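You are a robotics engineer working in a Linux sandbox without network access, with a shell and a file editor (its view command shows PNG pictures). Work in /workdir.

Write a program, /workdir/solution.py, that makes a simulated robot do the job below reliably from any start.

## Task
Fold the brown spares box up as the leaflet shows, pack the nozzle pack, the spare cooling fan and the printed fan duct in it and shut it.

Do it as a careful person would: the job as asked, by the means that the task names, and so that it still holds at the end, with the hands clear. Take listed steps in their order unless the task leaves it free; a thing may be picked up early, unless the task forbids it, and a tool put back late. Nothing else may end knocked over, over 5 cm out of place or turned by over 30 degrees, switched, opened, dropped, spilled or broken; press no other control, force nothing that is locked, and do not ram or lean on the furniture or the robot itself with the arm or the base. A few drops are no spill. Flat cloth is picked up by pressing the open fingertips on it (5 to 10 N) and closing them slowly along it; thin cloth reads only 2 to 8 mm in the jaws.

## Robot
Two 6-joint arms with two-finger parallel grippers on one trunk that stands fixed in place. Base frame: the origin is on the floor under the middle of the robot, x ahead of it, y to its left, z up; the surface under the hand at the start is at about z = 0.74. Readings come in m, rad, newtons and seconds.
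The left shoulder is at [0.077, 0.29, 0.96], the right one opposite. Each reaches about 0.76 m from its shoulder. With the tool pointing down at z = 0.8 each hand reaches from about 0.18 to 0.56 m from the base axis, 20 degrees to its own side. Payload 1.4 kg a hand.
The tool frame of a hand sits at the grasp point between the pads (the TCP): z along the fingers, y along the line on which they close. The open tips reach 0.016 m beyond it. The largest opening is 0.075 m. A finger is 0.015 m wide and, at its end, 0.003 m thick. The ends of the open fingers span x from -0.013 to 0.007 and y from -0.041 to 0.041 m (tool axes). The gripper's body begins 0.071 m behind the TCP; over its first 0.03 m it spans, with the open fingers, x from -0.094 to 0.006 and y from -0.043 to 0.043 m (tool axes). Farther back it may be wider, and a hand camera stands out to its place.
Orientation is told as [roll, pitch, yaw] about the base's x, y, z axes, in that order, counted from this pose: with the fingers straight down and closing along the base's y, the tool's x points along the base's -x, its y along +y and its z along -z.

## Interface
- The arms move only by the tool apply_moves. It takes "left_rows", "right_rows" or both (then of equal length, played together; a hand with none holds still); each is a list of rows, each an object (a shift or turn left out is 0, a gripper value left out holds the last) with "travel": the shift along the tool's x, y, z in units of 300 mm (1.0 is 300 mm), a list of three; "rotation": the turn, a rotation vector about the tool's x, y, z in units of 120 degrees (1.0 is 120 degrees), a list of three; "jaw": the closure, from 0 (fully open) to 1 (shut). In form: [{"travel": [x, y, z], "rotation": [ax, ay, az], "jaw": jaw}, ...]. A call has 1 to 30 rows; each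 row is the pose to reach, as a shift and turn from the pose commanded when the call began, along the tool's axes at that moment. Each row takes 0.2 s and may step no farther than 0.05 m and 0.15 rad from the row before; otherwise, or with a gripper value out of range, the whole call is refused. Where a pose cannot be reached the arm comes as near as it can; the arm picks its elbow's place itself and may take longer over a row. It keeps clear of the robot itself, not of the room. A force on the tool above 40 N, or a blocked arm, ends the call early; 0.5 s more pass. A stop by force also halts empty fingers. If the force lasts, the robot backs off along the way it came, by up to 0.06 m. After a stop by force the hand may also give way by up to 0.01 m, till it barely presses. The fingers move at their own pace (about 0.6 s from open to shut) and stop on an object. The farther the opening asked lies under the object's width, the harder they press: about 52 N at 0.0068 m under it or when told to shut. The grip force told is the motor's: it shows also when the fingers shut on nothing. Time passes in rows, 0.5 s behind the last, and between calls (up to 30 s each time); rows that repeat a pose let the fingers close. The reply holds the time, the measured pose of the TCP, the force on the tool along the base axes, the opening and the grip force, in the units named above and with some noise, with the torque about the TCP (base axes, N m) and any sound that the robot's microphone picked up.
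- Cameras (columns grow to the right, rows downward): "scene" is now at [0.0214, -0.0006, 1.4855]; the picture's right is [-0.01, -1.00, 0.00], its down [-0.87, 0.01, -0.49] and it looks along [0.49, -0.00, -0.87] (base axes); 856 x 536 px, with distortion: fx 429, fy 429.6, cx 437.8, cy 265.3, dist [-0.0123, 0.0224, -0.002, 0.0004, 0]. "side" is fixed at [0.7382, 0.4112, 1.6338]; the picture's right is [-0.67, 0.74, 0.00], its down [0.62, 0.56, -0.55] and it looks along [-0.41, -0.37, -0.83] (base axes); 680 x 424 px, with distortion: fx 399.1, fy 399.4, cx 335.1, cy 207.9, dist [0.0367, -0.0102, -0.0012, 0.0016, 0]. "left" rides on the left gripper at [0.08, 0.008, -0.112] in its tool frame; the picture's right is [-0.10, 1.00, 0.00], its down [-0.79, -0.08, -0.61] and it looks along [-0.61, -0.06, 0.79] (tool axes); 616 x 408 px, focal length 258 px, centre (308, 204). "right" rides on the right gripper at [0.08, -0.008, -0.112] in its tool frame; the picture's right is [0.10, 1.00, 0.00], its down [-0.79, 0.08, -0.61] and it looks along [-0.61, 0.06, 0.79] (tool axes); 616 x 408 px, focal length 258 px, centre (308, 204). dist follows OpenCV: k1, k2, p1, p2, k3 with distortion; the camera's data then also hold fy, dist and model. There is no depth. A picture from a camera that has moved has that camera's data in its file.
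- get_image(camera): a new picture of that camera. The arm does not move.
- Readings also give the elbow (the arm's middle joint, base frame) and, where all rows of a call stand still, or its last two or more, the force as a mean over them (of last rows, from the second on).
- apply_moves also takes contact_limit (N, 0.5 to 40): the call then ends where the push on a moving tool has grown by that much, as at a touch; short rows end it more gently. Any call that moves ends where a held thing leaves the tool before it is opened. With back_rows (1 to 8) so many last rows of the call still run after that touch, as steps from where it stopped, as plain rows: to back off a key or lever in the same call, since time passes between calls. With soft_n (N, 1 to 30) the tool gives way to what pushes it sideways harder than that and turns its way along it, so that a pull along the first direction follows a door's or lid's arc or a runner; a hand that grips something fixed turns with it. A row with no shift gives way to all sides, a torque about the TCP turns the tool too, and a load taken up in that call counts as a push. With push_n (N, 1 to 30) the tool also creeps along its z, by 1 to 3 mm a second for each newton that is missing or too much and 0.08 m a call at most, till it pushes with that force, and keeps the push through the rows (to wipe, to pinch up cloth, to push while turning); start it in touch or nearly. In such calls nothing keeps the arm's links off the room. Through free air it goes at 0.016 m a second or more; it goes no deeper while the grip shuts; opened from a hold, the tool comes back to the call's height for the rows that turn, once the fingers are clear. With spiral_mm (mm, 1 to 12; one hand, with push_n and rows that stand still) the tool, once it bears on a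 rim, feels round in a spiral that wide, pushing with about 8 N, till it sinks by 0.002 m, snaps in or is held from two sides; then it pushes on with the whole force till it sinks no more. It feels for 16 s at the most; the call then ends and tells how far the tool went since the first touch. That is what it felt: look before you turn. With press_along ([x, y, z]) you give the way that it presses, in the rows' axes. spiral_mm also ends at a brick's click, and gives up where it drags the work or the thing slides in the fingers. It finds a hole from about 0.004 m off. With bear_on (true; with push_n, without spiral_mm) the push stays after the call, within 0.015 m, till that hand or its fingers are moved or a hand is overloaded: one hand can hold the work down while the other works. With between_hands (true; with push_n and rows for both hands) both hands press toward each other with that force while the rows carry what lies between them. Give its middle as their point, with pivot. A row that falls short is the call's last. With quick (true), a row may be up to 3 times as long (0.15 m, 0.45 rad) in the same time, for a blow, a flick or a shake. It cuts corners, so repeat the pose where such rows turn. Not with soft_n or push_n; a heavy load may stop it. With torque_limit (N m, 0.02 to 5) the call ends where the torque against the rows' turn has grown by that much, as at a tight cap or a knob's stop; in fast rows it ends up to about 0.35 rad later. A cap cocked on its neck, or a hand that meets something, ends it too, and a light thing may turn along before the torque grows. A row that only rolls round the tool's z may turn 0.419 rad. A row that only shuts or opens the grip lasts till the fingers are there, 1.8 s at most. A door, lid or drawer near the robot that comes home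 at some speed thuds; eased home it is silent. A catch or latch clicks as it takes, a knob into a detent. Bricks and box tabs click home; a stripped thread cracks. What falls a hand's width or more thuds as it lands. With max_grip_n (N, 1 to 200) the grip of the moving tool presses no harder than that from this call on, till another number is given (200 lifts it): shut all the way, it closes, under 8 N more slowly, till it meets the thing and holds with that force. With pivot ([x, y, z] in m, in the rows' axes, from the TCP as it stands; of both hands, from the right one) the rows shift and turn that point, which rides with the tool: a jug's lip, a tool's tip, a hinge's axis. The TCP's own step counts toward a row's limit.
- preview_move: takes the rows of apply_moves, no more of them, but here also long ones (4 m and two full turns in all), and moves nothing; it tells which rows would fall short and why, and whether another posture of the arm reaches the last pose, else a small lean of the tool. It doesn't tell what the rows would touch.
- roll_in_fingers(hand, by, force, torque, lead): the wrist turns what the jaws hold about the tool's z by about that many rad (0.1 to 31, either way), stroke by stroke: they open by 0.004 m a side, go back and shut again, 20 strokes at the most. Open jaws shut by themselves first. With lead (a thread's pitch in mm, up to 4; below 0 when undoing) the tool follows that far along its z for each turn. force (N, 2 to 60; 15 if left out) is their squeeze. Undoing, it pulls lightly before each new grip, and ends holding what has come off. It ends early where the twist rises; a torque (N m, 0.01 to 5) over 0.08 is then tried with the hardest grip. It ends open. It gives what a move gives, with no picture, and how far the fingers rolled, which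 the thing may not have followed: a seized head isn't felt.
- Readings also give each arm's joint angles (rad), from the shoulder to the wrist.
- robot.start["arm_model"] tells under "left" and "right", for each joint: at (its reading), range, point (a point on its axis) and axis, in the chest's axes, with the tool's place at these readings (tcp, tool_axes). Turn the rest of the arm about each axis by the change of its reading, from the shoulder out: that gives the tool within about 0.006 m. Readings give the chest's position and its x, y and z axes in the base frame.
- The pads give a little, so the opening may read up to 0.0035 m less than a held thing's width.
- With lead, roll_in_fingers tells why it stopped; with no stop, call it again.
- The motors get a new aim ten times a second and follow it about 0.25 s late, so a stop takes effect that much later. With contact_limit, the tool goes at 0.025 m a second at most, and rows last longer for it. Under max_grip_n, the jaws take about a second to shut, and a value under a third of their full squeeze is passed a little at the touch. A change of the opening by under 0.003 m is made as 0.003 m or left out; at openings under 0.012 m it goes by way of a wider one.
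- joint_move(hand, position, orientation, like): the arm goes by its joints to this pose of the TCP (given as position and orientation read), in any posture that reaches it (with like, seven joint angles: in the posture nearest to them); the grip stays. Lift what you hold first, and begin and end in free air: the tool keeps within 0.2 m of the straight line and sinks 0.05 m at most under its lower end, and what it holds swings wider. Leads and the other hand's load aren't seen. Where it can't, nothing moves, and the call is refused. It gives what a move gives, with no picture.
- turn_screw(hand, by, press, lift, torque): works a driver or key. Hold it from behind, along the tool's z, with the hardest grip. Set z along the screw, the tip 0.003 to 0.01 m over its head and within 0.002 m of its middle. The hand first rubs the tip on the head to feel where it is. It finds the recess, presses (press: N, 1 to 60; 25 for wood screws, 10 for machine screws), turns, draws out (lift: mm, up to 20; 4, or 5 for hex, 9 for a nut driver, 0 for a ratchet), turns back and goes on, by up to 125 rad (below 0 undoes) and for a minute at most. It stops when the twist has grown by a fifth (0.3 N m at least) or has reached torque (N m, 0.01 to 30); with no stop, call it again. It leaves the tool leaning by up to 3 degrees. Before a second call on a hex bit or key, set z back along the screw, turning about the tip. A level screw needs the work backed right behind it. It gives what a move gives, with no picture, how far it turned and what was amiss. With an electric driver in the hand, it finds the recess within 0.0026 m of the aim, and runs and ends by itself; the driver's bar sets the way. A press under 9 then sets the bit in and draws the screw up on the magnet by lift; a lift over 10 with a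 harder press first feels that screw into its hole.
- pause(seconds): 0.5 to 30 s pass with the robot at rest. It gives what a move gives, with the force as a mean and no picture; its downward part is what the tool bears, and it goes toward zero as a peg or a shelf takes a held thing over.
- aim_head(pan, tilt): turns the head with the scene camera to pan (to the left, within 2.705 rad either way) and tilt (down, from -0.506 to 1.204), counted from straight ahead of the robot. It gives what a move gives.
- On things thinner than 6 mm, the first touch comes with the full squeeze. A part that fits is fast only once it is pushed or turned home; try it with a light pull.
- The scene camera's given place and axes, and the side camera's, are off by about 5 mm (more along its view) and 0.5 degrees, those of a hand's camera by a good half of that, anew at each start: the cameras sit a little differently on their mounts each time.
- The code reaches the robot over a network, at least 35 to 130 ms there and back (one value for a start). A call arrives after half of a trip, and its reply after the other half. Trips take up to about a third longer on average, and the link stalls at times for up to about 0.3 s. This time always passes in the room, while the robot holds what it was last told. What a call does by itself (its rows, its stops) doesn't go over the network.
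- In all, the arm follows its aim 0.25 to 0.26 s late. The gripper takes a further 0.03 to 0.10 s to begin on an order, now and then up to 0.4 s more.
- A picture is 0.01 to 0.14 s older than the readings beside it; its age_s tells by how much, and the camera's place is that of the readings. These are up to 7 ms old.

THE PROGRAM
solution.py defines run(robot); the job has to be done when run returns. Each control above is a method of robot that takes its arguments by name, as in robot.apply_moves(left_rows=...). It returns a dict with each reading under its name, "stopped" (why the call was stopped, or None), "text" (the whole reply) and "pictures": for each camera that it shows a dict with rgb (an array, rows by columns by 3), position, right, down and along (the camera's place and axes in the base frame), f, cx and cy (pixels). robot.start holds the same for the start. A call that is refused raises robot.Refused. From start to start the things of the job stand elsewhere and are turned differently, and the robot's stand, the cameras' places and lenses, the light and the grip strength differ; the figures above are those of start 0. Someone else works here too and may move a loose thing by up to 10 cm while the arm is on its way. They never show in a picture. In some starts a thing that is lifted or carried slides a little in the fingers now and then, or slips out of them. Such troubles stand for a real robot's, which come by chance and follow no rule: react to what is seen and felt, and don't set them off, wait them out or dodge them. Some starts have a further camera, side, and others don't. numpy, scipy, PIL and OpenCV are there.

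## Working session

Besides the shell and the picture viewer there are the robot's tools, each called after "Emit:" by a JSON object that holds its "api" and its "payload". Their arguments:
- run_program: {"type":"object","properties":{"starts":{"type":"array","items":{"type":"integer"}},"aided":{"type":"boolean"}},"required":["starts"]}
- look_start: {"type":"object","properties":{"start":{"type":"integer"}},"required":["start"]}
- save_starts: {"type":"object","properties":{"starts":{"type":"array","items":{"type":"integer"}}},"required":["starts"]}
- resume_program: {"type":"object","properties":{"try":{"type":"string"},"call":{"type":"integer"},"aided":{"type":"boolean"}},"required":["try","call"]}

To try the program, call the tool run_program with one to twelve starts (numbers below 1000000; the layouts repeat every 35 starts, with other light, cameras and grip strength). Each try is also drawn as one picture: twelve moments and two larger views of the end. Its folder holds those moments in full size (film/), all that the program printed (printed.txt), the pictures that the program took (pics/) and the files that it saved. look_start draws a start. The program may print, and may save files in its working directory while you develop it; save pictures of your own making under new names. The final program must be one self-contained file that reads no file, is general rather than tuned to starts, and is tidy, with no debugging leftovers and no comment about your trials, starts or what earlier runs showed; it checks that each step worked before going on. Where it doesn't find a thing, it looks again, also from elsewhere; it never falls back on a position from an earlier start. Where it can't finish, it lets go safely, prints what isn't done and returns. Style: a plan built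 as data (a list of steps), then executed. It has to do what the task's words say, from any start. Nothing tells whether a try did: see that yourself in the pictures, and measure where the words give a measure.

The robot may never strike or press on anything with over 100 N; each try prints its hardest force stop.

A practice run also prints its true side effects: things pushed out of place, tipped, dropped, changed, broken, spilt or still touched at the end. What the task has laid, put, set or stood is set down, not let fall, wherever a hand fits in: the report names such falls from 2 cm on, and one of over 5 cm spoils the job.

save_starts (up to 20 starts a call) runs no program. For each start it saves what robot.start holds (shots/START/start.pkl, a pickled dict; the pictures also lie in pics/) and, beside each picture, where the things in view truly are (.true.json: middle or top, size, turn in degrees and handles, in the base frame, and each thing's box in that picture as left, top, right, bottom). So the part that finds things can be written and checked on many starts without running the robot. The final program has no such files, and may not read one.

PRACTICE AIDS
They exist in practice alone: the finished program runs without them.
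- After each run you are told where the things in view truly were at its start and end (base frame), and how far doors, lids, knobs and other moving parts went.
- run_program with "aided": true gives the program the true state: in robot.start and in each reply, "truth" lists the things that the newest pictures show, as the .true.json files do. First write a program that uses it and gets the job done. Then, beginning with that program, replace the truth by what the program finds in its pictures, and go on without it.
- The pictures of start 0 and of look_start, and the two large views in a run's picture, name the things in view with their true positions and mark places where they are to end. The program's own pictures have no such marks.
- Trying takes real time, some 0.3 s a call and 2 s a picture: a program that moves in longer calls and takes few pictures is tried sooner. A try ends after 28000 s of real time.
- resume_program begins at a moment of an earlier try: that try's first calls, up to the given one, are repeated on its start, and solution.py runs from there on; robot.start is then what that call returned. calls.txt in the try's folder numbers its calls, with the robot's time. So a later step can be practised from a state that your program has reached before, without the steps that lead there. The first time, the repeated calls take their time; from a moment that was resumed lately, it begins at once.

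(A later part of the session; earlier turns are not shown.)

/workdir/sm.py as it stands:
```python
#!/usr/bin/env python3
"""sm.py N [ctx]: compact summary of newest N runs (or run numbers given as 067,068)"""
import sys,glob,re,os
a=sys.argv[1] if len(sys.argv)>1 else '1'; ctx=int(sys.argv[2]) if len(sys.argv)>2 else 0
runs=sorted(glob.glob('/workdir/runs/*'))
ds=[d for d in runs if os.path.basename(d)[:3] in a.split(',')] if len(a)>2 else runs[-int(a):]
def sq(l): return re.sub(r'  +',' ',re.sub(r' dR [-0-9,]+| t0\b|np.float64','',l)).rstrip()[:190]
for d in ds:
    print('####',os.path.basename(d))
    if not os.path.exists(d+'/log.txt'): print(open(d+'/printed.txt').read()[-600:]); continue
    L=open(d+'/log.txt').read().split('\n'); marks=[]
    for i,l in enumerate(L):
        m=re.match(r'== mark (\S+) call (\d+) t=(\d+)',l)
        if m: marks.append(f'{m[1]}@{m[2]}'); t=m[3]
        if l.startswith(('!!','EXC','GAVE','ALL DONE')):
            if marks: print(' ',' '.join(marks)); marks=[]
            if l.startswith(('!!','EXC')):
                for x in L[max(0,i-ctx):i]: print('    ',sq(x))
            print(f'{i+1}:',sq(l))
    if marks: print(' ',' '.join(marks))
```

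```bash
cd /workdir && cat src/50_rig.py
```

```text
# ---------------------------------------------------------------- moving

class Pose:
    """A pose of the tool, told by the tip of one finger (-1, 1) or the middle between the tips (0)."""

    def __init__(self, tip, R, gap=OPEN, finger=0, force=(0, 0, 0), torque=(0, 0, 0)):
        self.tip, self.R, self.gap, self.finger = np.array(tip, float), R, gap, finger
        self.force, self.torque = np.array(force, float), np.array(torque, float)

    @property
    def point(self):
        return np.array([0.001, self.finger * max(self.gap, 0) / 2, REACH])

    @property
    def p(self):
        return self.tip - self.R @ self.point

    def changed(self, shift=(0, 0, 0), **changes):
        return Pose(**{**vars(self), "tip": self.tip + shift, **changes})

    def by(self, finger):
        """The same pose, told by another finger."""
        return self.changed(self.R[:, 1] * (finger - self.finger) * self.gap / 2, finger=finger)

    def toward(self, other, share):
        start = vars(self.by(other.finger))
        blend = {key: start[key] + (value - start[key]) * share for key, value in vars(other).items() if key != "R"}
        return Pose(R=self.R @ turn(rotvec(self.R.T @ other.R) * share), **blend)


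def tool_axes(fingers, camera=None, closing=None):
    """Tool axes from the fingers' direction and roughly where the camera sits or the jaws close."""
    z = unit(fingers)
    y = unit(np.cross(z, camera)) if closing is None else unit(closing - z * (z @ closing))
    return np.column_stack([np.cross(y, z), y, z])


DOWN = tool_axes(-Z, camera=-X)


class Rig:
    """The robot, moved by joint paths and by true poses."""

    def __init__(self, robot):
        self.robot = robot
        self.arms = {hand: Arm(hand, robot.start) for hand in HANDS}
        self.belief, self.room = Belief(self.arms), Room(self.arms)
        self.goal = {hand: self.here(hand) for hand in HANDS}
        self.gains = {name: white_balance(picture) for name, picture in robot.start["pictures"].items()}
        self.heard = ""

    @property
    def box(self):
        return self.belief.box

    def here(self, hand):
        arm = self.arms[hand]
        p, R = arm.pose()
        return Pose(p + R @ (0.001, 0, REACH), R, arm.gap)

    def take(self, reply):
        for arm in self.arms.values():
            arm.read(reply)
        self.heard += " ".join(line for line in reply["text"].splitlines() if line.startswith("heard"))
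        return reply

    def play(self, paths, **options):
        """Run through joint paths {hand: [(readings, gap), ...]}, a row for each entry."""
        while any(paths.values()):
            paths = {hand: self.paced(hand, path) for hand, path in paths.items()}
            count = max(len(path) for path in paths.values())
            paths = {hand: path + path[-1:] * (count - len(path)) for hand, path in paths.items()}
            resting = {hand: (arm.q, arm.told) for hand, arm in self.arms.items()
                       if all(norm(q - arm.wanted) < 0.003 for q, _ in paths.get(hand, ()))}
            rows = {hand + "_rows": self.arms[hand].rows(path[:30]) for hand, path in paths.items()}
            reply = self.take(self.robot.apply_moves(**rows, **options))
            short = re.search(r"\(row (\d+):.*short by", reply["text"])
            if reply["stopped"] and not short:
                for hand, arm in self.arms.items():
                    arm.aim_at(*resting.get(hand, (arm.q, arm.told)))
                    arm.adrift, self.goal[hand] = True, self.here(hand)
                raise (Slipped if "left the tool" in reply["stopped"] else Setback)(reply["stopped"])
            if short:
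                for hand in paths:
                    arm = self.arms[hand]
                    arm.wanted, arm.aim, arm.aim_pose = arm.aims[min(int(short[1]), len(arm.aims)) - 1]
                    arm.adrift, self.goal[hand] = True, self.here(hand)
                self.room.spacing += 0.004 * ("other arm" in reply["text"])
                raise Setback("a move fell short")
            paths = {hand: path[30:] for hand, path in paths.items()}

    def paced(self, hand, path):
        """The path with rows put in wherever a step would be too long."""
        arm, out = self.arms[hand], []
        last, last_pose = arm.wanted, arm.chain(arm.wanted)
        for q, gap in path:
            p, R = arm.chain(q)[:2]
            count = int(max(norm(p - last_pose[0]) / 0.036, norm(rotvec(last_pose[1].T @ R)) / 0.11,
                            abs(q - last).max() / 0.14)) + 1
            out += [(last + (q - last) * k / count, gap) for k in range(1, count + 1)]
            last, last_pose = q, (p, R)
        return out

    def joint_path(self, hand, poses):
        arm, path = self.arms[hand], []
        q = arm.q
        for pose in poses:
            q, short = arm.solve(pose.p, pose.R, q)
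            if short > 0.03:
                raise OutOfReach(f"the {hand} arm does not reach")
            aim = q + arm.straining(q, pose.tip, pose.force, pose.torque)
            path.append((np.clip(aim, arm.limits[0] + 0.01, arm.limits[1] - 0.01), pose.gap))
        return path

    def follow(self, step=0.008, squeeze=200, bite=0.0, **routes):
        """Take each hand through its poses in straight lines, by about step (m) a row.

        The jaws aim bite (m) under the poses' gap, and press with squeeze (N) at most.
        """
        routes = {hand: [self.goal[hand]] + (r if isinstance(r, list) else [r]) for hand, r in routes.items()}
        legs = max(len(r) for r in routes.values())
        routes = {hand: r + r[-1:] * (legs - len(r)) for hand, r in routes.items()}
        dense = {hand: [] for hand in routes}
        for k in range(legs - 1):
            count = int(max(max(norm(a.p - b.p), 0.06 * norm(rotvec(a.R.T @ b.R)), abs(a.gap - b.gap) / 2,
                                norm(a.force - b.force) * step / 4) / step
                            for a, b in (r[k:k + 2] for r in routes.values()))) + 1
            for hand, r in routes.items():
                dense[hand] += [r[k].toward(r[k + 1], (j + 1) / count) for j in range(count)]
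        paths = {hand: self.joint_path(hand, poses) for hand, poses in dense.items()}
        self.goal.update({hand: r[-1] for hand, r in routes.items()})
        self.play({hand: [(q, gap - bite) for q, gap in path] for hand, path in paths.items()}, max_grip_n=squeeze)

    def persist(self, hand, pose, step, rows=1):
        """Go to the pose even though what the fingers touch gives way meanwhile."""
        for _ in range(3):
            with suppress(Slipped):
                return self.follow(step, **{hand: [pose] * rows})

    def insist(self, hand, pose, most, step=0.005, **grip):
        """Go to the pose against a resistance of up to `most` N; returns how far it is missed."""
        force = self.goal[hand].force
        for _ in range(4):
            self.follow(step, **grip, **{hand: pose.changed(force=force)})
            miss = pose.tip - self.here(hand).by(pose.finger).tip
            if norm(miss) < 0.002 or norm(force) > 0.99 * most:
                break
            force = force + 0.8 * self.arms[hand].stiffness(pose.tip) @ miss
            force *= min(1, most / norm(force))
        return miss

    def wait(self, seconds):
        self.take(self.robot.pause(seconds=seconds))

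    def swing(self, hand, postures, gap):
        """Go by the joints through these postures."""
        path, last = [], self.arms[hand].wanted
        for q in postures:
            count = int(abs(q - last).max() / 0.1) + 1
            path += [(last + (q - last) * k / count, gap) for k in range(1, count + 1)]
            last = q
        self.play({hand: path})
        self.goal[hand] = self.here(hand)

    def posture(self, hand, pose, within=0.001):
        """Readings that reach the pose, or None."""
        arm = self.arms[hand]
        bearing = np.arctan2(*(pose.p - arm.points[0])[1::-1])
        for seed in (arm.q, arm.facing(bearing)):
            q, short = arm.solve(pose.p, pose.R, seed)
            if short < within:
                return q
        return None

    def bears(self, hand, q, pose):
        """Whether the arm can be aimed as far beyond the posture as the pose's force needs."""
        arm = self.arms[hand]
        if not pose.force.any():
            return True
        strain = arm.straining(q, pose.tip, pose.force, pose.torque)
        room = block_distance(balls(arm, q + strain, pose.gap), *TRUNK) - RADII
        return abs(strain).max() < 0.44 and room.min() > 0.005

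    def rehearse(self, hand, poses, touching=NAMES):
        """Postures for as many of the poses as the arm can go through, and its least margin up to each.

        The hand may touch the panels named in touching, and those that lie flat.
        """
        arm, q = self.arms[hand], self.posture(hand, poses[0])
        postures, margins, touching = [], [1.0], [*touching, *self.box.flat()]
        for pose in poses if q is not None else ():
            before = q
            q, short = arm.solve(pose.p, pose.R, q)
            margin = min((q - arm.limits[0]).min(), (arm.limits[1] - q).min(), (q[2] - 0.15) / 2,
                         30 * self.room.clearance(hand, q, pose.gap),
                         0.06 + 20 * (self.box.distance(balls(arm, q, pose.gap), touching) - RADII).min())
            if short > 0.001 or abs(q - before).max() > 1.2 or margin < 0.06 or not self.bears(hand, q, pose):
                break
            postures.append(q)
            margins.append(min(margin, margins[-1]))
        return postures, margins[1:]

    def ease(self, hand, poses, touching=NAMES):
        """The least margin with which an arm goes through all these poses, 0 if it cannot."""
        postures, margins = self.rehearse(hand, poses, touching)
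        return margins[-1] if len(postures) == len(poses) else 0.0

    def go(self, hand, pose):
        """Bring the hand to the pose through free air."""
        q = self.posture(hand, pose, 0.01)
        if q is None:
            raise OutOfReach(f"the {hand} arm does not reach")
        self.go_to_posture(hand, q, pose.gap)
        self.goal[hand] = pose

    def go_to_posture(self, hand, q, gap):
        arm = self.arms[hand]
        way = self.room.route(hand, arm.wanted, q, max(gap, arm.gap), self.box)
        self.swing(hand, way, gap)
        if arm.adrift:
            p, R = arm.aim_pose
            angles = Rotation.from_matrix(R @ np.diag([-1.0, 1.0, -1.0])).as_euler("xyz")
            self.take(self.robot.joint_move(hand=hand, position=p.tolist(), orientation=angles.tolist(),
                                            like=np.insert(arm.aim, 2, 0).tolist()))
            arm.adrift = False

    def look(self, name, guesses=(lambda: None,), suspects=(), share=0.45):
        """Take in a picture of the box; one that does not bear out where the box should be changes nothing."""
        camera, belief = self.picture(name), self.belief
        before = belief.snapshot()
        edges = belief.see_best(camera, name, guesses, self.room.hides)
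        if name in HANDS:
            edges = belief.mend(belief.reseat(edges, name, self.room.hides), name, self.room.hides, suspects)
        fits = edges.fits()
        seen_log(self,name,before,edges,fits)
        if fits.sum() < max(25, share * len(fits)):
            belief.go_back(before)
            raise Setback("the box is not as it was thought to be")
        return camera

    def gauge(self, hand, name, low, high):
        """Look how far a crease stands, which should be somewhere from low to high."""
        angles = np.linspace(high, low, int((high - low) / 18) + 2)
        self.look(hand, [partial(self.belief.expect, 8, **{name: angle}) for angle in angles], [name])
        return self.box[name]

    def picture(self, name):
        camera = Camera(self.robot.get_image(camera=name)["pictures"][name], self.gains[name])
        if name in HANDS:
            arm = self.arms[name]
            R = camera.R @ arm.eye_axes.T
            p, _, points, axes = arm.chain(arm.q)
            crept = np.r_[camera.p - R @ arm.eye - arm.told[0], rotvec(R @ arm.told[1].T)]
            arm.q = arm.q + np.linalg.lstsq(arm.jacobian(p, points, axes), crept, rcond=0.02)[0]
            arm.told = camera.p - R @ arm.eye, R
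            self.belief.fade_play(name)
        self.belief.set_camera(camera, name)
        camera.mark_robot(self.room.hides)
        return camera
```

```bash
cd /workdir && sed -n 300,587p src/60_fold.py
```

```text
        if worth < -0.05:
            raise OutOfReach(f"the {hand} hand finds no place to hold the box down")
        aside = 0.0
        for _ in range(4):
            self.go(hand, self.pin_pose(*way).changed(0.04 * Z))
            self.look(hand, share=0.3)
            there = self.pin_pose(*way).changed(aside * self.box.R[:, 1])
            self.follow(0.005, **{hand: [there.changed(0.015 * Z), there.changed(-0.002 * Z),
                                         there.changed(force=-push * Z)]})
            trace('pinned',self,hand)
            here = self.here(hand).changed(gap=0.0)
            if here.tip[2] > there.tip[2] - 0.012:
                return
            aside -= 0.003 * np.sign((here.tip - there.tip) @ self.box.R[:, 1])
            self.goal[hand] = here
            self.follow(0.005, **{hand: here.changed(0.09 * Z)})
            self.belief.loosen(0.006, 2)
        raise Setback(f"the {hand} hand slips off the box")

    def unpin(self, hand):
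        there = self.goal[hand].changed(force=(0, 0, 0))
        self.follow(0.005, **{hand: [there, there.changed(0.02 * Z), there.changed(0.03 * Z - 0.04 * there.R[:, 2])]})

    def staple(self, hand):
        """Push the front wall upright with one finger, roll its inner wall down with the other and squeeze them."""
        wall = min(self.box["front"], 60)

        def poses(finger, lean, pitch):
            crease, out = Crease(self.box, "front", -15), []
            for w in (wall - 12, wall, 65, 77, 89):
                tilt, over = np.interp(w, (53, 89), (38, 28)), np.interp(w, (53, 89), (0.008, 0.012))
                tip = crease.at(55.6, w, -1.4) - over * crease.way(max(w, 90 - tilt))
                out.append(Pose(tip, crease.astride(90 - tilt, finger, pitch), 0.034, -finger))
            for top, inner, reach, tilt, gap, inward, down in ((0, 112, 29, 28, 0.035, 2, 2),
                                                               (0, 128, 33, (28 + lean) / 2, 0.034, 1, 5),
                                                               (20, 132, 36, lean, 0.023, 0, 7)):
                tip = self.box.folded(front=89, top=top, inner=inner).at(-15, -124.7 - reach, -1.4, on="inner")
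                R = crease.astride(90 - tilt, finger, pitch)
                out.append(Pose(tip, R, gap, finger, self.box.R @ (0, inward, -down)))
            out.append(Pose(crease.at(18, 90, 3), R, 0.008, force=-4 * Z))
            return [out[0].changed(0.06 * crease.way(52))] + out

        way = max(product((1, -1), (0, 10, 20), (-45, -35)),
                  key=lambda w: min(self.ease(hand, poses(*w)), 0.3) - w[1] / 100)
        log('  staple',way,self.ease(hand, poses(*way)))
        self.go(hand, poses(*way)[0].changed(gap=0.05))
        self.look(hand)
        stroke = poses(*way)
        self.belief.unsettle("front", "top", "inner")
        self.follow(**{hand: stroke[:2]})
        for pose in stroke[2:-4]:
            self.insist(hand, pose, 4, 0.003)
            trace('wall '+fm(self.box.R.T@self.goal[hand].force,1,1),self,hand)
        self.follow(0.002, **{hand: stroke[-4:-2]})
        trace('tuck',self,hand)
        self.wait(1)
        self.follow(0.002, **{hand: stroke[-2:]})
        trace('close',self,hand)
        self.follow(0.003, bite=0.009, **{hand: [stroke[-1]] * 3})
        self.wait(3)
        trace('squeeze',self,hand)
        self.unpin(OTHER[hand])
        loose = stroke[-1].changed(-0.004 * Z, gap=0.014, force=(0, 0, 0))
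        self.follow(0.002, **{hand: [self.here(hand).changed(gap=0.014), loose]})
        trace('loose',self,hand)
        self.belief.expect(3, sideL=89, sideR=89, fearL=90, fearR=90)
        self.belief.expect(4, front=89, top=50, inner=121)

    def press_ridge(self, hand):
        """Press the top of the roll down with the slanted edge of the shut fingers."""
        other = self.arms[OTHER[hand]]

        def pose(along, heading, lean):
            toward = self.box.R @ (cos(heading), sin(heading), 0)
            R = tool_axes(-Z * cos(lean) - toward * sin(lean), camera=-toward)
            return Pose(self.box.at(along, -63.5, 54), R, 0.0)

        def worth(way):
            postures, margins = self.rehearse(hand, [pose(*way)], ("front", "top", "inner", "fearL", "fearR"))
            if not postures:
                return -1
            apart = self.room.apart(hand, postures[0], 0.0, [(other.q, other.gap)])
            return min(margins[0], 0.3) + 10 * min(self.room.clearance(hand, postures[0], 0.0), apart, 0.03)

        way = max(product((70, 55), range(50, 131, 20), (22,)), key=worth)
        log('  press',way,worth(way))
        there = pose(*way)
        back = there.changed(0.025 * Z + 0.04 * self.box.R[:, 1])
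        self.go(hand, back)
        self.look(hand)
        self.belief.unsettle("front", "top", "inner")
        holder, holding = OTHER[hand], self.goal[OTHER[hand]]

        def land(outward):
            here, spot = self.here(hand), pose(*way).changed(-outward * self.box.R[:, 1])
            self.persist(hand, here.changed(max(0, spot.tip[2] + 0.012 - here.tip[2]) * Z, gap=0.0), 0.004)
            self.follow(0.004, **{hand: spot.changed(0.012 * Z)})
            spot = spot.changed((spot.tip - self.here(hand).tip) * (1, 1, 0) * self.arms[hand].adrift)
            self.follow(0.004, **{hand: [spot.changed(0.012 * Z), spot.changed(-0.002 * Z)]})
            return spot

        def press(push):
            self.persist(hand, there.changed(-0.003 * Z, force=-push * Z), 0.003)
            self.wait(2)
            trace('press %d' % push,self,'lr')

        def close(gap):
            self.persist(holder, holding.changed(gap=gap), 0.002, 5)

        there = land(0.0)
        press(22)
        for gap, push in ((0.0103, 26), (0.0095, 26), (0.0087, 28), (0.0079, 28), (0.0095, 32)):
            if self.here(hand).tip[2] < there.tip[2] - 0.02:
                close(0.014)
                there = land(0.003)
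                press(22)
            close(gap)
            press(push)
            if "click" in self.heard:
                close(0.016)
                if (self.here(hand).tip - there.tip) @ self.box.R[:, 1] > 0.003:
                    there = land(0.003)
                press(30)
                press(33)
                break
        away = back.changed(self.box.R @ (0, 0.07, 0.04))
        self.follow(0.003, **{hand: [there, there.changed(0.012 * Z), back, away]})
        free = self.here(holder).changed(gap=0.03)
        if "click" not in self.heard:
            free = free.changed(-0.014 * self.box.R[:, 1], gap=OPEN)
        self.follow(0.004, **{holder: [free] * 3 + [free.changed(0.06 * Z)]})
        trace('off',self,'lr')

    def lift_lid(self, hand):
        """Lift the lid by its flap, so that the back wall's crease gives and a finger finds room behind the lid."""
        flap = self.box["flap"]
        if self.box["back"] > 22:
            return

        def stages(steepest):
            ways = np.linspace((self.box["back"], self.box["lid"]), (steepest - flap + 6, 6), 6)
            return [self.box.folded(back=b, lid=l, flap=min(flap, steepest - b - l)) for b, l in ways]

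        def poses(steepest, *grip):
            return [held(box, "flap", *grip, CARD) for box in stages(steepest)]

        def worth(way):
            return min(self.ease(hand, poses(*way), moved_by("back")), 0.25) + way[0] / 300 - abs(way[2] + 90) / 500

        steepest, *grip = max(product((125, 115), [(0, 272), (-30, 272)], (-90, -75, -60, -105), (1, -1)), key=worth)
        log('  back',steepest,grip)
        postures = self.rehearse(hand, poses(steepest, *grip), moved_by("back"))[0]
        self.pin(OTHER[hand], [(0, -5, 1.4), (30, -10, 1.4), (-30, -10, 1.4)], 12, (-20, -30), postures[-1:])

        def pose(box, gap=0.0, back=0.0):
            there = held(box, "flap", *grip, gap)
            return there.changed(-back * there.R[:, 2])

        self.go(hand, pose(self.box, 0.024, 0.035))
        self.look(hand)
        way = stages(steepest)
        self.belief.unsettle("back", "lid")
        self.grip_card(hand, pose(way[0], 0.024), pose(way[0]))
        self.follow(**{hand: [pose(box) for box in way[1:]]})
        trace('lift',self,'lr')
        self.wait(SETTING)
        rest = self.box.folded(back=rest_angle(way[-1]["back"]) - 6, lid=0)
        self.follow(**{hand: [pose(way[-2]), pose(rest)]})
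        self.follow(**{hand: [pose(rest, 0.045)] * 3 + [pose(rest, 0.045, 0.04)]})
        self.unpin(OTHER[hand])
        trace('off',self,'lr')
        self.belief.expect(6, back=rest["back"], lid=0, flap=flap)
        self.look(hand)
        if self.box["back"] < 20:
            raise Setback("the lid does not stay lifted")

    def sweep(self, hand, last):
        """Push the lid from behind till the back wall stands and the lid's crease is at the last angle."""
        back, lid = self.box["back"], min(self.box["lid"], last - 10)
        lever = np.interp(lid, (30, 45), (1, 0.4))      # a lid bent too far would catch its wings on the ears
        course = [(back, lid, 105 * lever), ((back + 90) / 2, lid + 3 * lever, 100 * lever),
                  (88, lid + 8 * lever, 80 * lever), (90, max(lid + 8, min(last - 8, 42)), 52), (88, last, 46)]

        def poses(finger, pitch):
            out = []
            for k, (b, l, reach) in enumerate(course):
                reach = min(reach, (40 + 49 * cos(b)) / max(sin(b + l - 90), 0.1))    # rear finger behind the box
                tip = self.box.folded(back=b, lid=l).at(0, 118.1 + reach, -1.4, on="lid")
                R = Crease(self.box, "back").astride(np.interp(b + l, (40, 110), (40, 48)), finger, pitch)
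                out.append(Pose(tip, R, 0.062 if k < 4 else 0.055, finger))
            behind = out[0].changed(self.box.R @ (0, 0.035, 0))
            return [behind.changed(self.box.R @ (0, 0.02, 0.04)), behind] + out

        way = max(product((1, -1), (0, -15, -30)),
                  key=lambda w: min(self.ease(hand, poses(*w), moved_by("back")), 0.3) + w[1] / 300)
        postures = self.rehearse(hand, poses(*way), moved_by("back"))[0]
        log('  sweep',way,self.ease(hand, poses(*way), moved_by("back")))
        self.pin(OTHER[hand], [(0, -64.3, 50.4)], 10, (-45, -40), postures[-1:],
                 [self.box.folded(back=88, lid=angle) for angle in (last - 15, last)])
        self.go(hand, poses(*way)[0])
        stroke = poses(*way)
        self.belief.unsettle("back", "lid")
        self.follow(**{hand: stroke[:4]})
        trace('swept',self,'lr')
        for pose in stroke[4:]:
            miss = self.insist(hand, pose, 4)
            trace('swept '+fm(self.box.R.T@self.goal[hand].force,1,1),self,'lr')
            if norm(miss) > 0.018:
                raise Setback("the lid does not give way")
        self.belief.expect(2, back=88)
        self.belief.expect(6, lid=last)

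    def stand_lid(self, hand):
        self.sweep(hand, 38)
        self.wait(SETTING)
        here = self.goal[hand].changed(force=(0, 0, 0))
        self.follow(**{hand: here.changed(self.box.R @ (0, 0.13, 0.02))})
        self.unpin(OTHER[hand])
        trace('off',self,'lr')
        self.belief.expect(6, back=47, lid=20)
        self.view(hand)
        self.look(hand)
        if self.box["back"] < 38:
            raise Setback("the back wall does not stay up")

    def tuck_flap(self, hand):
        """Push the flap's edge in over the front wall with the side of the fingers; the other hand shuts the lid."""
        pusher = OTHER[hand]
        out, block = self.goal[hand].changed(force=(0, 0, 0)), self.goal[pusher]

        def pitched(y, z, lean, pitch):
            return Pose(self.box.at(0, y, z), self.box.R @ about(X, lean) @ about(Y, pitch) @ DOWN, 0.0)

        paddle = partial(pitched, pitch=max((0, -10, -20, -30), key=lambda pitch: pitch / 300 + min(
            self.ease(hand, [pitched(-100, 70, 15, pitch), pitched(-55, 63, 15, pitch)]), 0.25)))
        log('  paddle',paddle.keywords)

        def cradle(lid, forward, down):
            tip = self.box.folded(back=89, lid=lid).at(0, 162, -1.4, on="lid")
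            return block.changed(tip=tip, force=self.box.R @ (0, -forward, -down))

        def lid_angle():
            tip = self.here(pusher).by(block.finger).tip - Crease(self.box, "lid").origin
            return np.degrees(np.arctan2(norm(tip[:2] @ self.box.R[:2, 1:2]), tip[2] - CARD / 2))

        def feed(deeper, firmness):
            """Push the edge in with this depth (mm) and force (N) to spare; returns whether the lid then goes down."""
            self.follow(0.003, **{pusher: cradle(66, 0.5, 2.5), hand: paddle(-88, 74, 15)})
            for y, z, push in ((-72, 68, 1), (deeper - 61, 64, 1.5)):
                self.follow(0.003, **{pusher: cradle(66, push, 2.5)})
                self.insist(hand, paddle(y, z, 17), 5, 0.003)
                trace('flap '+fm(self.box.R.T@self.goal[hand].force,1,1),self,'lr')
            self.insist(hand, paddle(deeper - 60, 57, 17), 5, 0.003)
            trace('low '+fm(self.box.R.T@self.goal[hand].force,1,1),self,'lr')
            rubbing = self.goal[hand].changed(force=self.goal[hand].force + firmness * self.box.R[:, 1])
            for down in (5, 7, 9, 12, 15, 18):
                self.follow(0.003, **{pusher: cradle(72, 1.5, down), hand: rubbing})
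                self.follow(0.004, **{hand: [rubbing.changed(self.box.R[:, 0] * by) for by in (0.012, -0.012, 0)]})
                trace('push %d %.0f' % (down, lid_angle()),self,'lr')
                if lid_angle() > 79:
                    return True
                if (rubbing.tip - self.here(hand).tip) @ self.box.R[:, 1] > 0.008:
                    break
            self.follow(0.003, **{pusher: cradle(56, 0.5, 1)})
            self.follow(0.003, **{hand: paddle(-100, 70, 15)})
            trace('back',self,'lr')
            return False

        self.follow(0.005, **{pusher: cradle(66, 0.5, 2.5)})
        self.follow(0.005, **{hand: [out, out.changed(self.box.R @ (0, -0.03, 0.012)), paddle(-100, 70, 15)]})
        with suppress(Setback):
            self.look(hand)
        log('  tuck',fm([self.box["lid"],self.box["flap"],self.box['back']]))
        self.belief.unsettle("back", "lid")
        if not any(feed(*spare) for spare in ((0, 1), (2.5, 2), (5, 3))):
            raise Setback("the flap does not go in")
        self.follow(0.004, **{hand: paddle(-92, 66, 25), pusher: cradle(82, 0, 6)})
        trace('out',self,'lr')
        for down in (6, 8, 10, 12):
            self.persist(pusher, cradle(90, 0, down), 0.002)
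            trace('home %.0f' % lid_angle(),self,'lr')
            if lid_angle() > 89:
                break
        self.wait(SETTING)
        free = self.here(pusher).by(block.finger)
        away = free.changed(self.box.R @ (0, 0.05, 0.04), gap=OPEN)
        self.follow(0.003, **{pusher: [free, free.changed(0.004 * Z, gap=OPEN), away]})
        trace('off',self,'lr')
```

```bash
cd /workdir && ./sm.py 087; cat exp/_dev.py | head -120; cat dev/dry.py; cat build.sh
```

```text
#### 087_start104
  0@6 1@19 2@24 3@56 4@65 5@66 6@79 7@87 8@121 9@145 10@145 11@162 12@180 13@196 14@212 15@220 16@252 17@259 18@317 19@333 20@358 21@382 22@398 23@418 24@419 25@431 26@443 27@455 28@499
379: ALL DONE
#### 087_start72
  0@6 1@19 2@24 3@48 4@55 5@56 6@67 7@83 8@116 9@132 10@132 11@148 12@165 13@181 14@197 15@205 16@221 17@228 18@286 19@310 20@342 21@366 22@381 23@396 24@397 25@409 26@421 27@434 28@480
374: ALL DONE
#### 087_start76
  0@6 1@19 2@24 3@48 4@55 5@56 6@67 7@75 8@99 9@115 10@122 11@137 12@154 13@171 14@188 15@196 16@220 17@227 18@284 19@300 20@332 21@367 22@383 23@403 24@404 25@417 26@429 27@441 28@486
373: ALL DONE
#### 087_start79
  0@6 1@19 2@24 3@56 4@64 5@65 6@77 7@85 8@103 9@119 10@119 11@134 12@151 13@167 14@183 15@191 16@215 17@222 18@276 19@300 20@325 21@357 22@373 23@393 24@394 25@406 26@418 27@430 28@482
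371: ALL DONE
#### 087_start84
  0@6 1@19 2@24 3@56 4@63 5@64 6@75 7@99 8@150 9@166 10@173 11@189 12@207
185: !! SETBACK the box is not as it was thought to be look < bend_ear < fold_ear
207: !! SETBACK the fingers have missed the card grip_card < bend_ear < fold_ear
  13@275 14@292 15@308 16@324 17@331
294: !! SETBACK a move fell short play < follow < persist < press < press_ridge < lock_roll
  18@388 19@404 20@436
345: !! SETBACK the left arm does not reach the wingR plan_pinch < pinch < raise_panel
  21@481 22@496 23@516 24@517 25@529 26@541
433: !! SETBACK the right arm does not reach the nozzle pack take_spare < pack
442: !! SETBACK the right arm does not reach the nozzle pack take_spare < pack
444: EXC RuntimeError('too many setbacks') setback_log:2499 < carry_out:2383 < steps:2504 < <lambda>:2507
#### 087_start85
  0@6 1@19 2@24 3@64 4@71 5@72 6@83 7@99 8@142 9@166 10@166 11@183 12@200 13@217 14@234 15@242 16@258 17@265 18@328 19@344 20@376 21@400 22@415 23@430 24@431 25@443 26@455 27@467 28@513
393: ALL DONE
#### 087_start86
  0@6 1@19 2@24
35: !! SETBACK stopped in row 5 (left hand): the force on the tool passed its limit at 40 N (the readings play < follow < pinch < raise_panel < raise_first_side
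  3@68 4@76 5@77 6@89 7@97 8@139 9@155 10@162 11@177 12@194 13@211 14@226 15@234 16@258 17@265 18@321 19@337 20@361 21@385 22@400 23@421 24@422 25@434 26@447 27@459 28@505
385: ALL DONE
#### 087_start88
  0@6 1@19 2@24 3@48 4@56 5@57 6@70 7@70 8@94 9@110 10@117 11@133 12@150 13@166 14@183 15@191 16@207 17@214 18@264 19@280 20@304 21@328 22@344 23@364 24@365
290: !! SETBACK the fingers have missed the cooling fan take_spare < pack
  25@394 26@406 27@418 28@465
361: ALL DONE
#### 087_start89
  0@6 1@19 2@24 3@40
41: !! SETBACK the left arm cannot move the box slide_box < lay_box
51: !! SETBACK the left arm cannot move the box slide_box < lay_box < recover
61: !! SETBACK the left arm cannot move the box slide_box < lay_box < recover
71: !! SETBACK the left arm cannot move the box slide_box < lay_box < recover
81: !! SETBACK the left arm cannot move the box slide_box < lay_box < recover
91: !! SETBACK the left arm cannot move the box slide_box < lay_box < recover
93: EXC RuntimeError('too many setbacks') setback_log:2499 < carry_out:2383 < steps:2504 < <lambda>:2507
#### 087_start95
  0@6 1@19 2@24 3@48 4@55 5@56 6@68 7@92 8@92 9@108 10@108 11@124 12@141 13@157 14@174 15@182 16@206 17@213 18@269 19@285 20@309 21@333 22@348 23@368 24@369 25@381 26@393 27@407
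350: !! SETBACK the lid is not shut with its wings and flap inside shut_lid
358: !! SETBACK the lid is not shut with its wings and flap inside shut_lid
  28@476
367: ALL DONE


# ================================================================ DEV HARNESS
import os, pickle, time, traceback
TRUTH={'left side':'sideL','right side':'sideR','left front ear':'fearL','right front ear':'fearR','left back ear':'bearL','right back ear':'bearR','front wall':'front','wall top':'top','inner wall':'inner','back wall':'back','lid':'lid','left lid wing':'wingL','right lid wing':'wingR','lid flap':'flap','':'box','nozzle pack':'pack','spare cooling fan':'fan','printed fan duct':'duct'}
def log(*a):
    with open('log.txt','a') as f: print(*a,file=f)
SHOWN={}
def fm(v,k=1,d=0): return ','.join(f'{x*k:.{d}f}' for x in np.ravel(v))
class Spy:
    def __init__(s,robot):
        s.r=robot; s.start=robot.start; s.Refused=robot.Refused; s.n=0; s.truth={}; s.fresh={}; s.note(robot.start); s.t=0; s.hook=None
    def note(s,r):
        s.t=r.get('t',0) or getattr(s,'t',0); s.reply=r
        if 'truth' in r:
            s.fresh={}
            for t in r['truth']:
                n=TRUTH.get(t['name'].replace('brown spares box','').strip())
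                if n: s.truth[n]=s.fresh[n]=t
        return r
    def __getattr__(s,name):
        def call(**k):
            s.n+=1; r=s.note(getattr(s.r,name)(**k))
            ex=[l for l in r.get('text','').split('\n') if l and not l.startswith(('stops so','left_','right_','t:','chest','head','left joints','right joints'))]
            if ex and name!='get_image': log('    >>',s.n,' '.join(ex)[:200])
            return r
        return call
def plain(rig):
    B=rig.belief
    return dict(n=rig.robot.n,box=(B.box.p,B.box.R,B.box.angles),scene=B.scene,P=B.P,seen=B.seen_at,locked=B.locked,blocks=rig.room.blocks,truth=rig.robot.truth,
        arms={h:dict(vars(a)) for h,a in rig.arms.items()},goal={h:dict(vars(g)) for h,g in rig.goal.items()},extra={k:v for k,v in vars(rig).items() if k not in ('robot','arms','belief','room','goal')})
def mark(rig,name):
    pickle.dump(plain(rig),open(f'mark_{name}.pkl','wb')); log(f'== mark {name} call {rig.robot.n} t={rig.robot.t:.0f}')
def restore(robot,path):
    import glob
    run,name=path.split(':'); d=pickle.load(open((glob.glob(f'/workdir/runs/{run}')+glob.glob(f'/workdir/runs/{run}_*'))[0]+f'/mark_{name}.pkl','rb'))
    rig=TOP.__new__(TOP); rig.robot=robot; robot.n=d['n']; robot.truth={**d['truth'],**robot.truth}; rig.arms={}; rig.goal={}
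    for h in HANDS:
        a=Arm.__new__(Arm); a.adrift=False; vars(a).update(d['arms'][h]); rig.arms[h]=a
        rig.goal[h]=Pose(**{k:v for k,v in d['goal'][h].items() if k!='point'})
    B=rig.belief=Belief(rig.arms); B.box=Box(*d['box']); B.scene=d['scene']; B.P=d['P']; B.seen_at=d['seen']; B.locked=d.get('locked',[])
    rig.room=Room(rig.arms); rig.room.blocks=d['blocks']; rig.heard=''; rig.table_edge=0.2; rig.glance=None; rig.spares={}; rig.tried=[]; rig.stowed={}; rig.lane=None; rig.carrying=None; vars(rig).update(d['extra'])
    return rig
def show(rig,tag='',hands=''):
    s=rig.robot; b=rig.box; o=f'{s.n:3d} {tag}'
    for h in hands:
        h={'l':'left','r':'right'}[h]; a=rig.arms[h]; g=rig.goal[h]; me=rig.here(h).by(g.finger)
        o+=f" {h[0]}:{fm(b.R.T@(me.tip-b.p),1e3)} e {fm(b.R.T@(me.tip-g.tip),1e3)} dR {fm(np.degrees(b.R.T@rotvec(me.R@g.R.T)))} F {fm(b.R.T@a.force)} g{a.gap*1e3:.0f}/{a.grip:.0f} |"
    t=s.fresh.get('box')
    if t: o+=f" box {fm(b.R.T@(np.array(t['centre'])-b.p),1e3)} y{t['yaw']-b.yaw:.0f} t{t['tilt']}"
    ch=[(n,t['now']) for n,t in s.fresh.items() if 'now' in t and abs(t['now']-SHOWN.get(n,0))>1.5]; SHOWN.update(ch)
    log(o,' '.join(f"{n}={v:.0f}" for n,v in ch))
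def beliefs(rig):
    log('    belief',' '.join(f"{n}={rig.box[n]:.0f}±{rig.belief.spread(n):.0f}" for n in NAMES[1:] if abs(rig.box[n])>.7 or rig.belief.spread(n)>1))
def cheat(rig,spread=2):
    rig.belief.expect(spread,**{n:t['now'] for n,t in rig.robot.fresh.items() if 'now' in t and (abs(t['now'])>.5 or abs(rig.box[n])>.5)})
def overlay(rig,name,edges,ok):
    im=edges.camera.image.astype(np.uint8)[...,::-1].copy()
    for (u,v),k in zip(edges.uv,ok): cv2.circle(im,(int(u*8),int(v*8)),6,(0,255,0) if k else (0,0,255),-1,cv2.LINE_AA,3)
    os.makedirs('ov',exist_ok=True); cv2.imwrite(f'ov/{rig.robot.n:03d}_{name}.png',im)
def peek(rig,name):
    if name in HANDS: a=rig.box.R.T@(rig.here(name).tip-rig.box.p)
    e,ok=rig.look(name); overlay(rig,name,e,ok)
    d=fm(rig.box.R.T@(rig.here(name).tip-rig.box.p)-a,1e3,1) if name in HANDS else ''
    log(f'    look {rig.robot.n} {name} {ok.sum()}/{len(ok)} {d}')
def snap(rig,name='scene'): rig.robot.get_image(camera=name)
def runner(f,state=None):
    def run(robot):
        spy=Spy(robot); rig=restore(spy,state) if state else TOP(spy)
        try: f(rig)
        except Exception as e:
            log('EXC',repr(e),' < '.join(f'{x.name}:{x.lineno}' for x in traceback.extract_tb(e.__traceback__)[:0:-1])); show(rig,'end','lr'); snap(rig)
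    return run
def dev_start(rig):
    """truth-aided start: place the box, calibrate both hands"""
    t=rig.robot.truth['box']; rig.belief.place(*t['centre'][:2],t['yaw'],0.002,0.6)
    rig.room.blocks['leaflet']=(np.array([t['centre'][0]+0.28,t['centre'][1]+.05,TABLE+.13]),np.eye(3),np.array([.08,.22,.135]))
    for h in HANDS: rig.belief.see_fingers(Camera(rig.robot.start['pictures'][h]),h)
def park(rig,h):
    a=rig.arms[h]; s=1 if h=='left' else -1
    rig.go(h,Pose([0.30,s*0.48,0.98],tool_axes(-Z,camera=np.array([-1,-s*.6,0]))))
def calibrate(rig,h,views):
    for (x,y,z),yaw,tilt in views:
        R=rig.box.R@about(Z,yaw)@about(X,tilt[0])@about(Y,tilt[1])@tool_axes(-Z,camera=-X)
        try: rig.go(h,Pose(rig.box.at(x,y,z),R))
        except Setback as e: log('   skip',e); continue
        peek(rig,h)
def remark(rig):
    rig.room.blocks['leaflet']=leaflet_block(0.569,0.162,8.5)
    for a in rig.arms.values():
        if not hasattr(a,'wanted'): a.wanted=a.aim; a.lead=np.zeros(6)
def trace(tag,rig,hands=''):
    show(rig,tag,hands if hands=="lr" else hands[:1])
def seen_log(rig,name,before,e,ok):
    overlay(rig,name,e,ok); T=rig.robot.fresh; d=''
    if name in HANDS:
        now=rig.belief.snapshot(); a=rig.box.R.T@(rig.here(name).tip-rig.box.p); rig.belief.shift_from(before,np.zeros(STATES))
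        d=fm(a-rig.box.R.T@(rig.here(name).tip-rig.box.p),1e3); rig.belief.shift_from(now,np.zeros(STATES))
    w=getattr(rig,'tried',None) and rig.tried[-1][0]; m=e.panel==INDEX.get(w or 'base'); d+=f' [{ok[m].sum()}/{m.sum()}]' if w and len(m) else ''
    log(f'    look {rig.robot.n} {name[0]} {ok.sum()}/{len(ok)} {d}',' '.join(f"{n}={rig.box[n]:.0f}/{T[n]['now']:.0f}" for n in NAMES[1:] if n in T and abs(rig.box[n]-T[n]['now'])>6.5))
def peek(rig,name): return rig.look(name)
_wait=Rig.wait
def _w(rig,t):
    _wait(rig,t)
    if getattr(rig,'check_aim',0):
        for h,a in rig.arms.items():
            p,R,pts,ax=a.chain(a.q); J=a.jacobian(p,pts,ax); w=np.r_[a.force,rig.robot.reply[h+'_ft_torque']]
            log('   aim',h,fm(a.aim-a.q,1e3),'est',fm(-J.T@w/SERVO,1e3),'tip err',fm((J@(a.aim-a.q+J.T@w/SERVO))[:3],1e3,1))
Rig.wait=_w
TOP=Job
def setback_log(rig,e):
    log('!! SETBACK',str(e)[:90],' < '.join(f'{x.name}' for x in traceback.extract_tb(e.__traceback__)[:0:-1])); show(rig,'at','lr'); rig.robot.fails=getattr(rig.robot,'__dict__').get('fails',0)+1
    if rig.robot.fails>MAXFAIL: raise RuntimeError('too many setbacks')
MAXFAIL=5
def steps(rig,first=0,last=99):
    for k,step in list(enumerate(PLAN))[first:last+1]:
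        log(f'-- {k} {step[0]} @{rig.robot.n}')
        if not carry_out(rig,*step): log('GAVE UP'); snap(rig); return
        mark(rig,str(k))
    log('ALL DONE')
"""dry run: kinematics only. usage: from dry import *; rig=dry('028:R') or dry(start=5)"""
import sys,pickle,json,glob,shutil,os,time
shutil.copy('/workdir/solution.py','/workdir/tmp/sol.py'); sys.path.insert(0,'/workdir/tmp')
import sol
from sol import *
def _play(self,paths,**k):
    for h,p in paths.items():
        a=self.arms[h]; a.rows(self.paced(h,p)); a.adrift=False; a.q=a.wanted.copy(); a.aim=a.q.copy(); a.gap=max(p[-1][1],0.03 if getattr(self,'carrying',None) else 0.002); a.told=a.chain(a.q)[:2]
Rig.play=_play; Rig.look=lambda s,n,g=(lambda:None,),suspects=(),share=0:g[0](); Rig.wait=lambda s,t:None
sol.cheat=lambda *a:None; sol.log=lambda *a:print(*a); sol.trace=lambda *a:None; sol.snap=lambda *a:None; sol.mark=lambda *a:None; sol.show=lambda *a:None
def truth(s):
    T={}
    for f in glob.glob(f'/workdir/shots/{s}/pics/*.true.json'):
        d=json.load(open(f))
        for t in (d if isinstance(d,list) else d.get('things',d)):
            n=TRUTH.get(t['name'].replace('brown spares box','').strip())
            if n: T[n]=t
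    return T
def dry(state=None,start=0):
    class R: pass
    R.start=pickle.load(open(f'/workdir/shots/{start}/start.pkl','rb')); R.truth=truth(start); R.fresh={}; R.n=0; R.t=0
    if state: return restore(R,state)
    rig=TOP(R); t=R.truth['box']; rig.belief.place(*t['centre'][:2],t['yaw']); return rig
#!/bin/bash
# build.sh [exp file]: solution.py = src/* (+ dev harness + experiment)
cd /workdir; if [ -n "$1" ]; then cat $(ls src/*.py | grep -v 99_) exp/_dev.py "$1" > solution.py; else cat src/*.py > solution.py; fi
python3 -m py_compile solution.py
```

```bash
cd /workdir && cat tmp/o1.py; cat dev/off.py; grep -n "class TopView" -A45 src/*.py | cut -d- -f2- | head -70; grep -n "outside" runs/08[3-7]*/log.txt | grep -v SETB | tail -40
```

```text
import sys; sys.path.insert(0,'/workdir/dev')
from off import *
run='087_start95'; rig=dry(run+':28'); n=pics(run,'right')[-1]; c=cam(rig,run,n,'right'); self=rig; camera=c
rig.belief.see_box(c,'right',rig.room.hides)
view = TopView(camera, self.box.at(0, 0, 50), (0.125, 0.11), 0.001, self.room.hides)
covered = self.box.folded(**SHUT).cast(camera.p, view.points.reshape(-1, 3))[0] >= 0
covered = cv2.dilate(covered.reshape(view.seen.shape).astype(np.uint8), view.brush(0.004)) > 0
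beneath = camera.p + (view.points - camera.p) * (camera.p[2] - TABLE) / (camera.p - view.middle)[2]
wood = block_distance(beneath, *self.room.blocks["board"]) < 0.025
m=view.seen & view.shows_card() & ~covered & ~wood; print(m.sum())
im=c.image.clip(0,255).astype(np.uint8)[...,::-1].copy(); im0=im.copy()
for u,v in c.project(view.points[m]).astype(int): im[v,u]=(255,0,255)
cv2.imwrite('tmp/a.png',np.hstack([im0,im]))
"""offline: camera of a saved picture under the belief of a mark"""
import sys; sys.path.insert(0,'/workdir/dev')
from dry import *
from PIL import Image
def load(run,n,name):
    d=glob.glob(f'/workdir/runs/{run}*')[0]; j=json.load(open(f'{d}/pics/{n:03d}_{name}.json')); j['rgb']=np.array(Image.open(f'{d}/pics/{n:03d}_{name}.png').convert('RGB')); return j
def pics(run,name):
    d=glob.glob(f'/workdir/runs/{run}*')[0]; return sorted(int(os.path.basename(f).split('_')[0]) for f in glob.glob(f'{d}/pics/*_{name}.png'))
def cam(rig,run,n,name):
    c=Camera(load(run,n,name),white_balance(load(run,0,name)))
    if name in HANDS:
        a=rig.arms[name]; R=c.R@a.eye_axes.T; p=c.p-R@a.eye; q=a.facing(np.arctan2(*(p-a.points[0])[1::-1]))
        for _ in range(100):
            h,A,pts,ax=a.chain(q); q=np.clip(q+damped(a.jacobian(h,pts,ax),np.r_[p-h,rotvec(R@A.T)]),*a.limits)
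        a.q=q; a.aim=q.copy(); a.errors['play']=np.zeros(6)
    rig.belief.set_camera(c,name); c.mark_robot(rig.room.hides); return c
def start_truth(s): return {k:(np.array(t['centre']),t['yaw']) for k,t in truth(s).items() if k in('pack','fan','duct')}
KEY={PACK:'pack',FAN:'fan',DUCT:'duct'}
def draw(c,name,foot,yaw,im,col):
    uv=c.project(SPARES[name]@about(Z,yaw).T+foot); cv2.polylines(im,[cv2.convexHull(np.int32(uv*8))],True,col,1,cv2.LINE_AA,3)
src/47_find.py:24:class TopView:
25-    """A picture laid flat on a level plane, round a middle point."""
26-
27-    def __init__(self, camera, middle, reach, pitch, hidden):
28-        self.eye, self.middle, self.pitch = camera.p, np.array(middle, float), pitch
29-        xs, ys = (np.arange(-r, r, pitch) for r in np.broadcast_to(reach, 2))
30-        self.points = middle + np.stack(np.broadcast_arrays(xs[:, None], ys, 0.0), -1)
31-        self.rgb = camera.colours(camera.project(self.points))
32-        covered = [hidden(camera.p, rows.reshape(-1, 3)) for rows in np.array_split(self.points, 8)]
33-        self.seen = camera.sees(self.points) & ~np.concatenate(covered).reshape(self.rgb.shape[:2])
34-        self.warmth, self.light = warmth(self.rgb), self.rgb.sum(-1)
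35-
36-    def brush(self, radius):
37-        return cv2.getStructuringElement(cv2.MORPH_ELLIPSE, (2 * int(radius / self.pitch) + 1,) * 2)
38-
39-    def shows_card(self):
40-        return (self.warmth > 0.13) & (self.warmth < 0.45)
41-
42-    def shows_mat(self):
43-        red, green, blue = np.moveaxis(self.rgb, -1, 0)
44-        return self.seen & (green > 1.25 * red + 4) & (green > 1.05 * blue)
45-
46-    def filled(self, mask):
47-        """The mask with each of its patches filled out to its convex hull."""
48-        mask = cv2.morphologyEx(mask.astype(np.uint8), cv2.MORPH_CLOSE, self.brush(0.005))
49-        for outline in cv2.findContours(mask, cv2.RETR_EXTERNAL, cv2.CHAIN_APPROX_SIMPLE)[0]:
50-            if len(outline) > 2 and np.ptp(outline, axis=0).max() * self.pitch < 0.1:
51-                cv2.fillConvexPoly(mask, cv2.convexHull(outline), 1)
52-        return mask > 0
53-
54-    def around(self, mask, radius):
55-        return cv2.dilate(mask.astype(np.uint8), self.brush(radius)) > 0
56-
57-    def shows(self, spare):
58-        """Where the colours of a spare are: the duct is orange, the fan black, the pack blue round a white label."""
59-        red, green, blue = np.moveaxis(self.rgb, -1, 0)
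60-        usual = np.percentile(self.light[self.seen], 60) if self.seen.any() else 0
61-        bluish = self.seen & (blue > 1.35 * red + 8) & (blue > 1.1 * green)
62-        if spare == DUCT:
63-            return self.warmth > 0.36
64-        if spare == FAN:
65-            dark = self.seen & (self.light < 0.43 * usual) & ~bluish
66-            core = self.filled(dark & (abs(self.warmth) < 0.15))
67-            more = dark & (abs(self.warmth) < 0.3) & self.around(core, 0.005)
68-            more |= dark & (self.light < 0.25 * usual) & (abs(self.warmth) < 0.2) & self.around(core, 0.025)
69-        else:
runs/085_start56/log.txt:423:  outside 0 89,89
runs/085_start63/log.txt:358:  outside 0 89,89
runs/085_start64/log.txt:370:  outside 88 89,95
runs/085_start65/log.txt:375:  outside 0 90,88
runs/085_start66/log.txt:349:  outside 0 89,89
runs/085_start68/log.txt:389:  outside 82 88,94
runs/087_start104/log.txt:377:  outside 0 88,95
runs/087_start72/log.txt:372:  outside 86 88,95
runs/087_start76/log.txt:371:  outside 100 89,91
runs/087_start79/log.txt:369:  outside 0 89,89
runs/087_start85/log.txt:391:  outside 54 89,95
runs/087_start86/log.txt:383:  outside 146 89,95
runs/087_start88/log.txt:359:  outside 0 89,89
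runs/087_start95/log.txt:349:  outside 305 89,94
runs/087_start95/log.txt:357:  outside 305 90,88
runs/087_start95/log.txt:365:  outside 276 91,88
```

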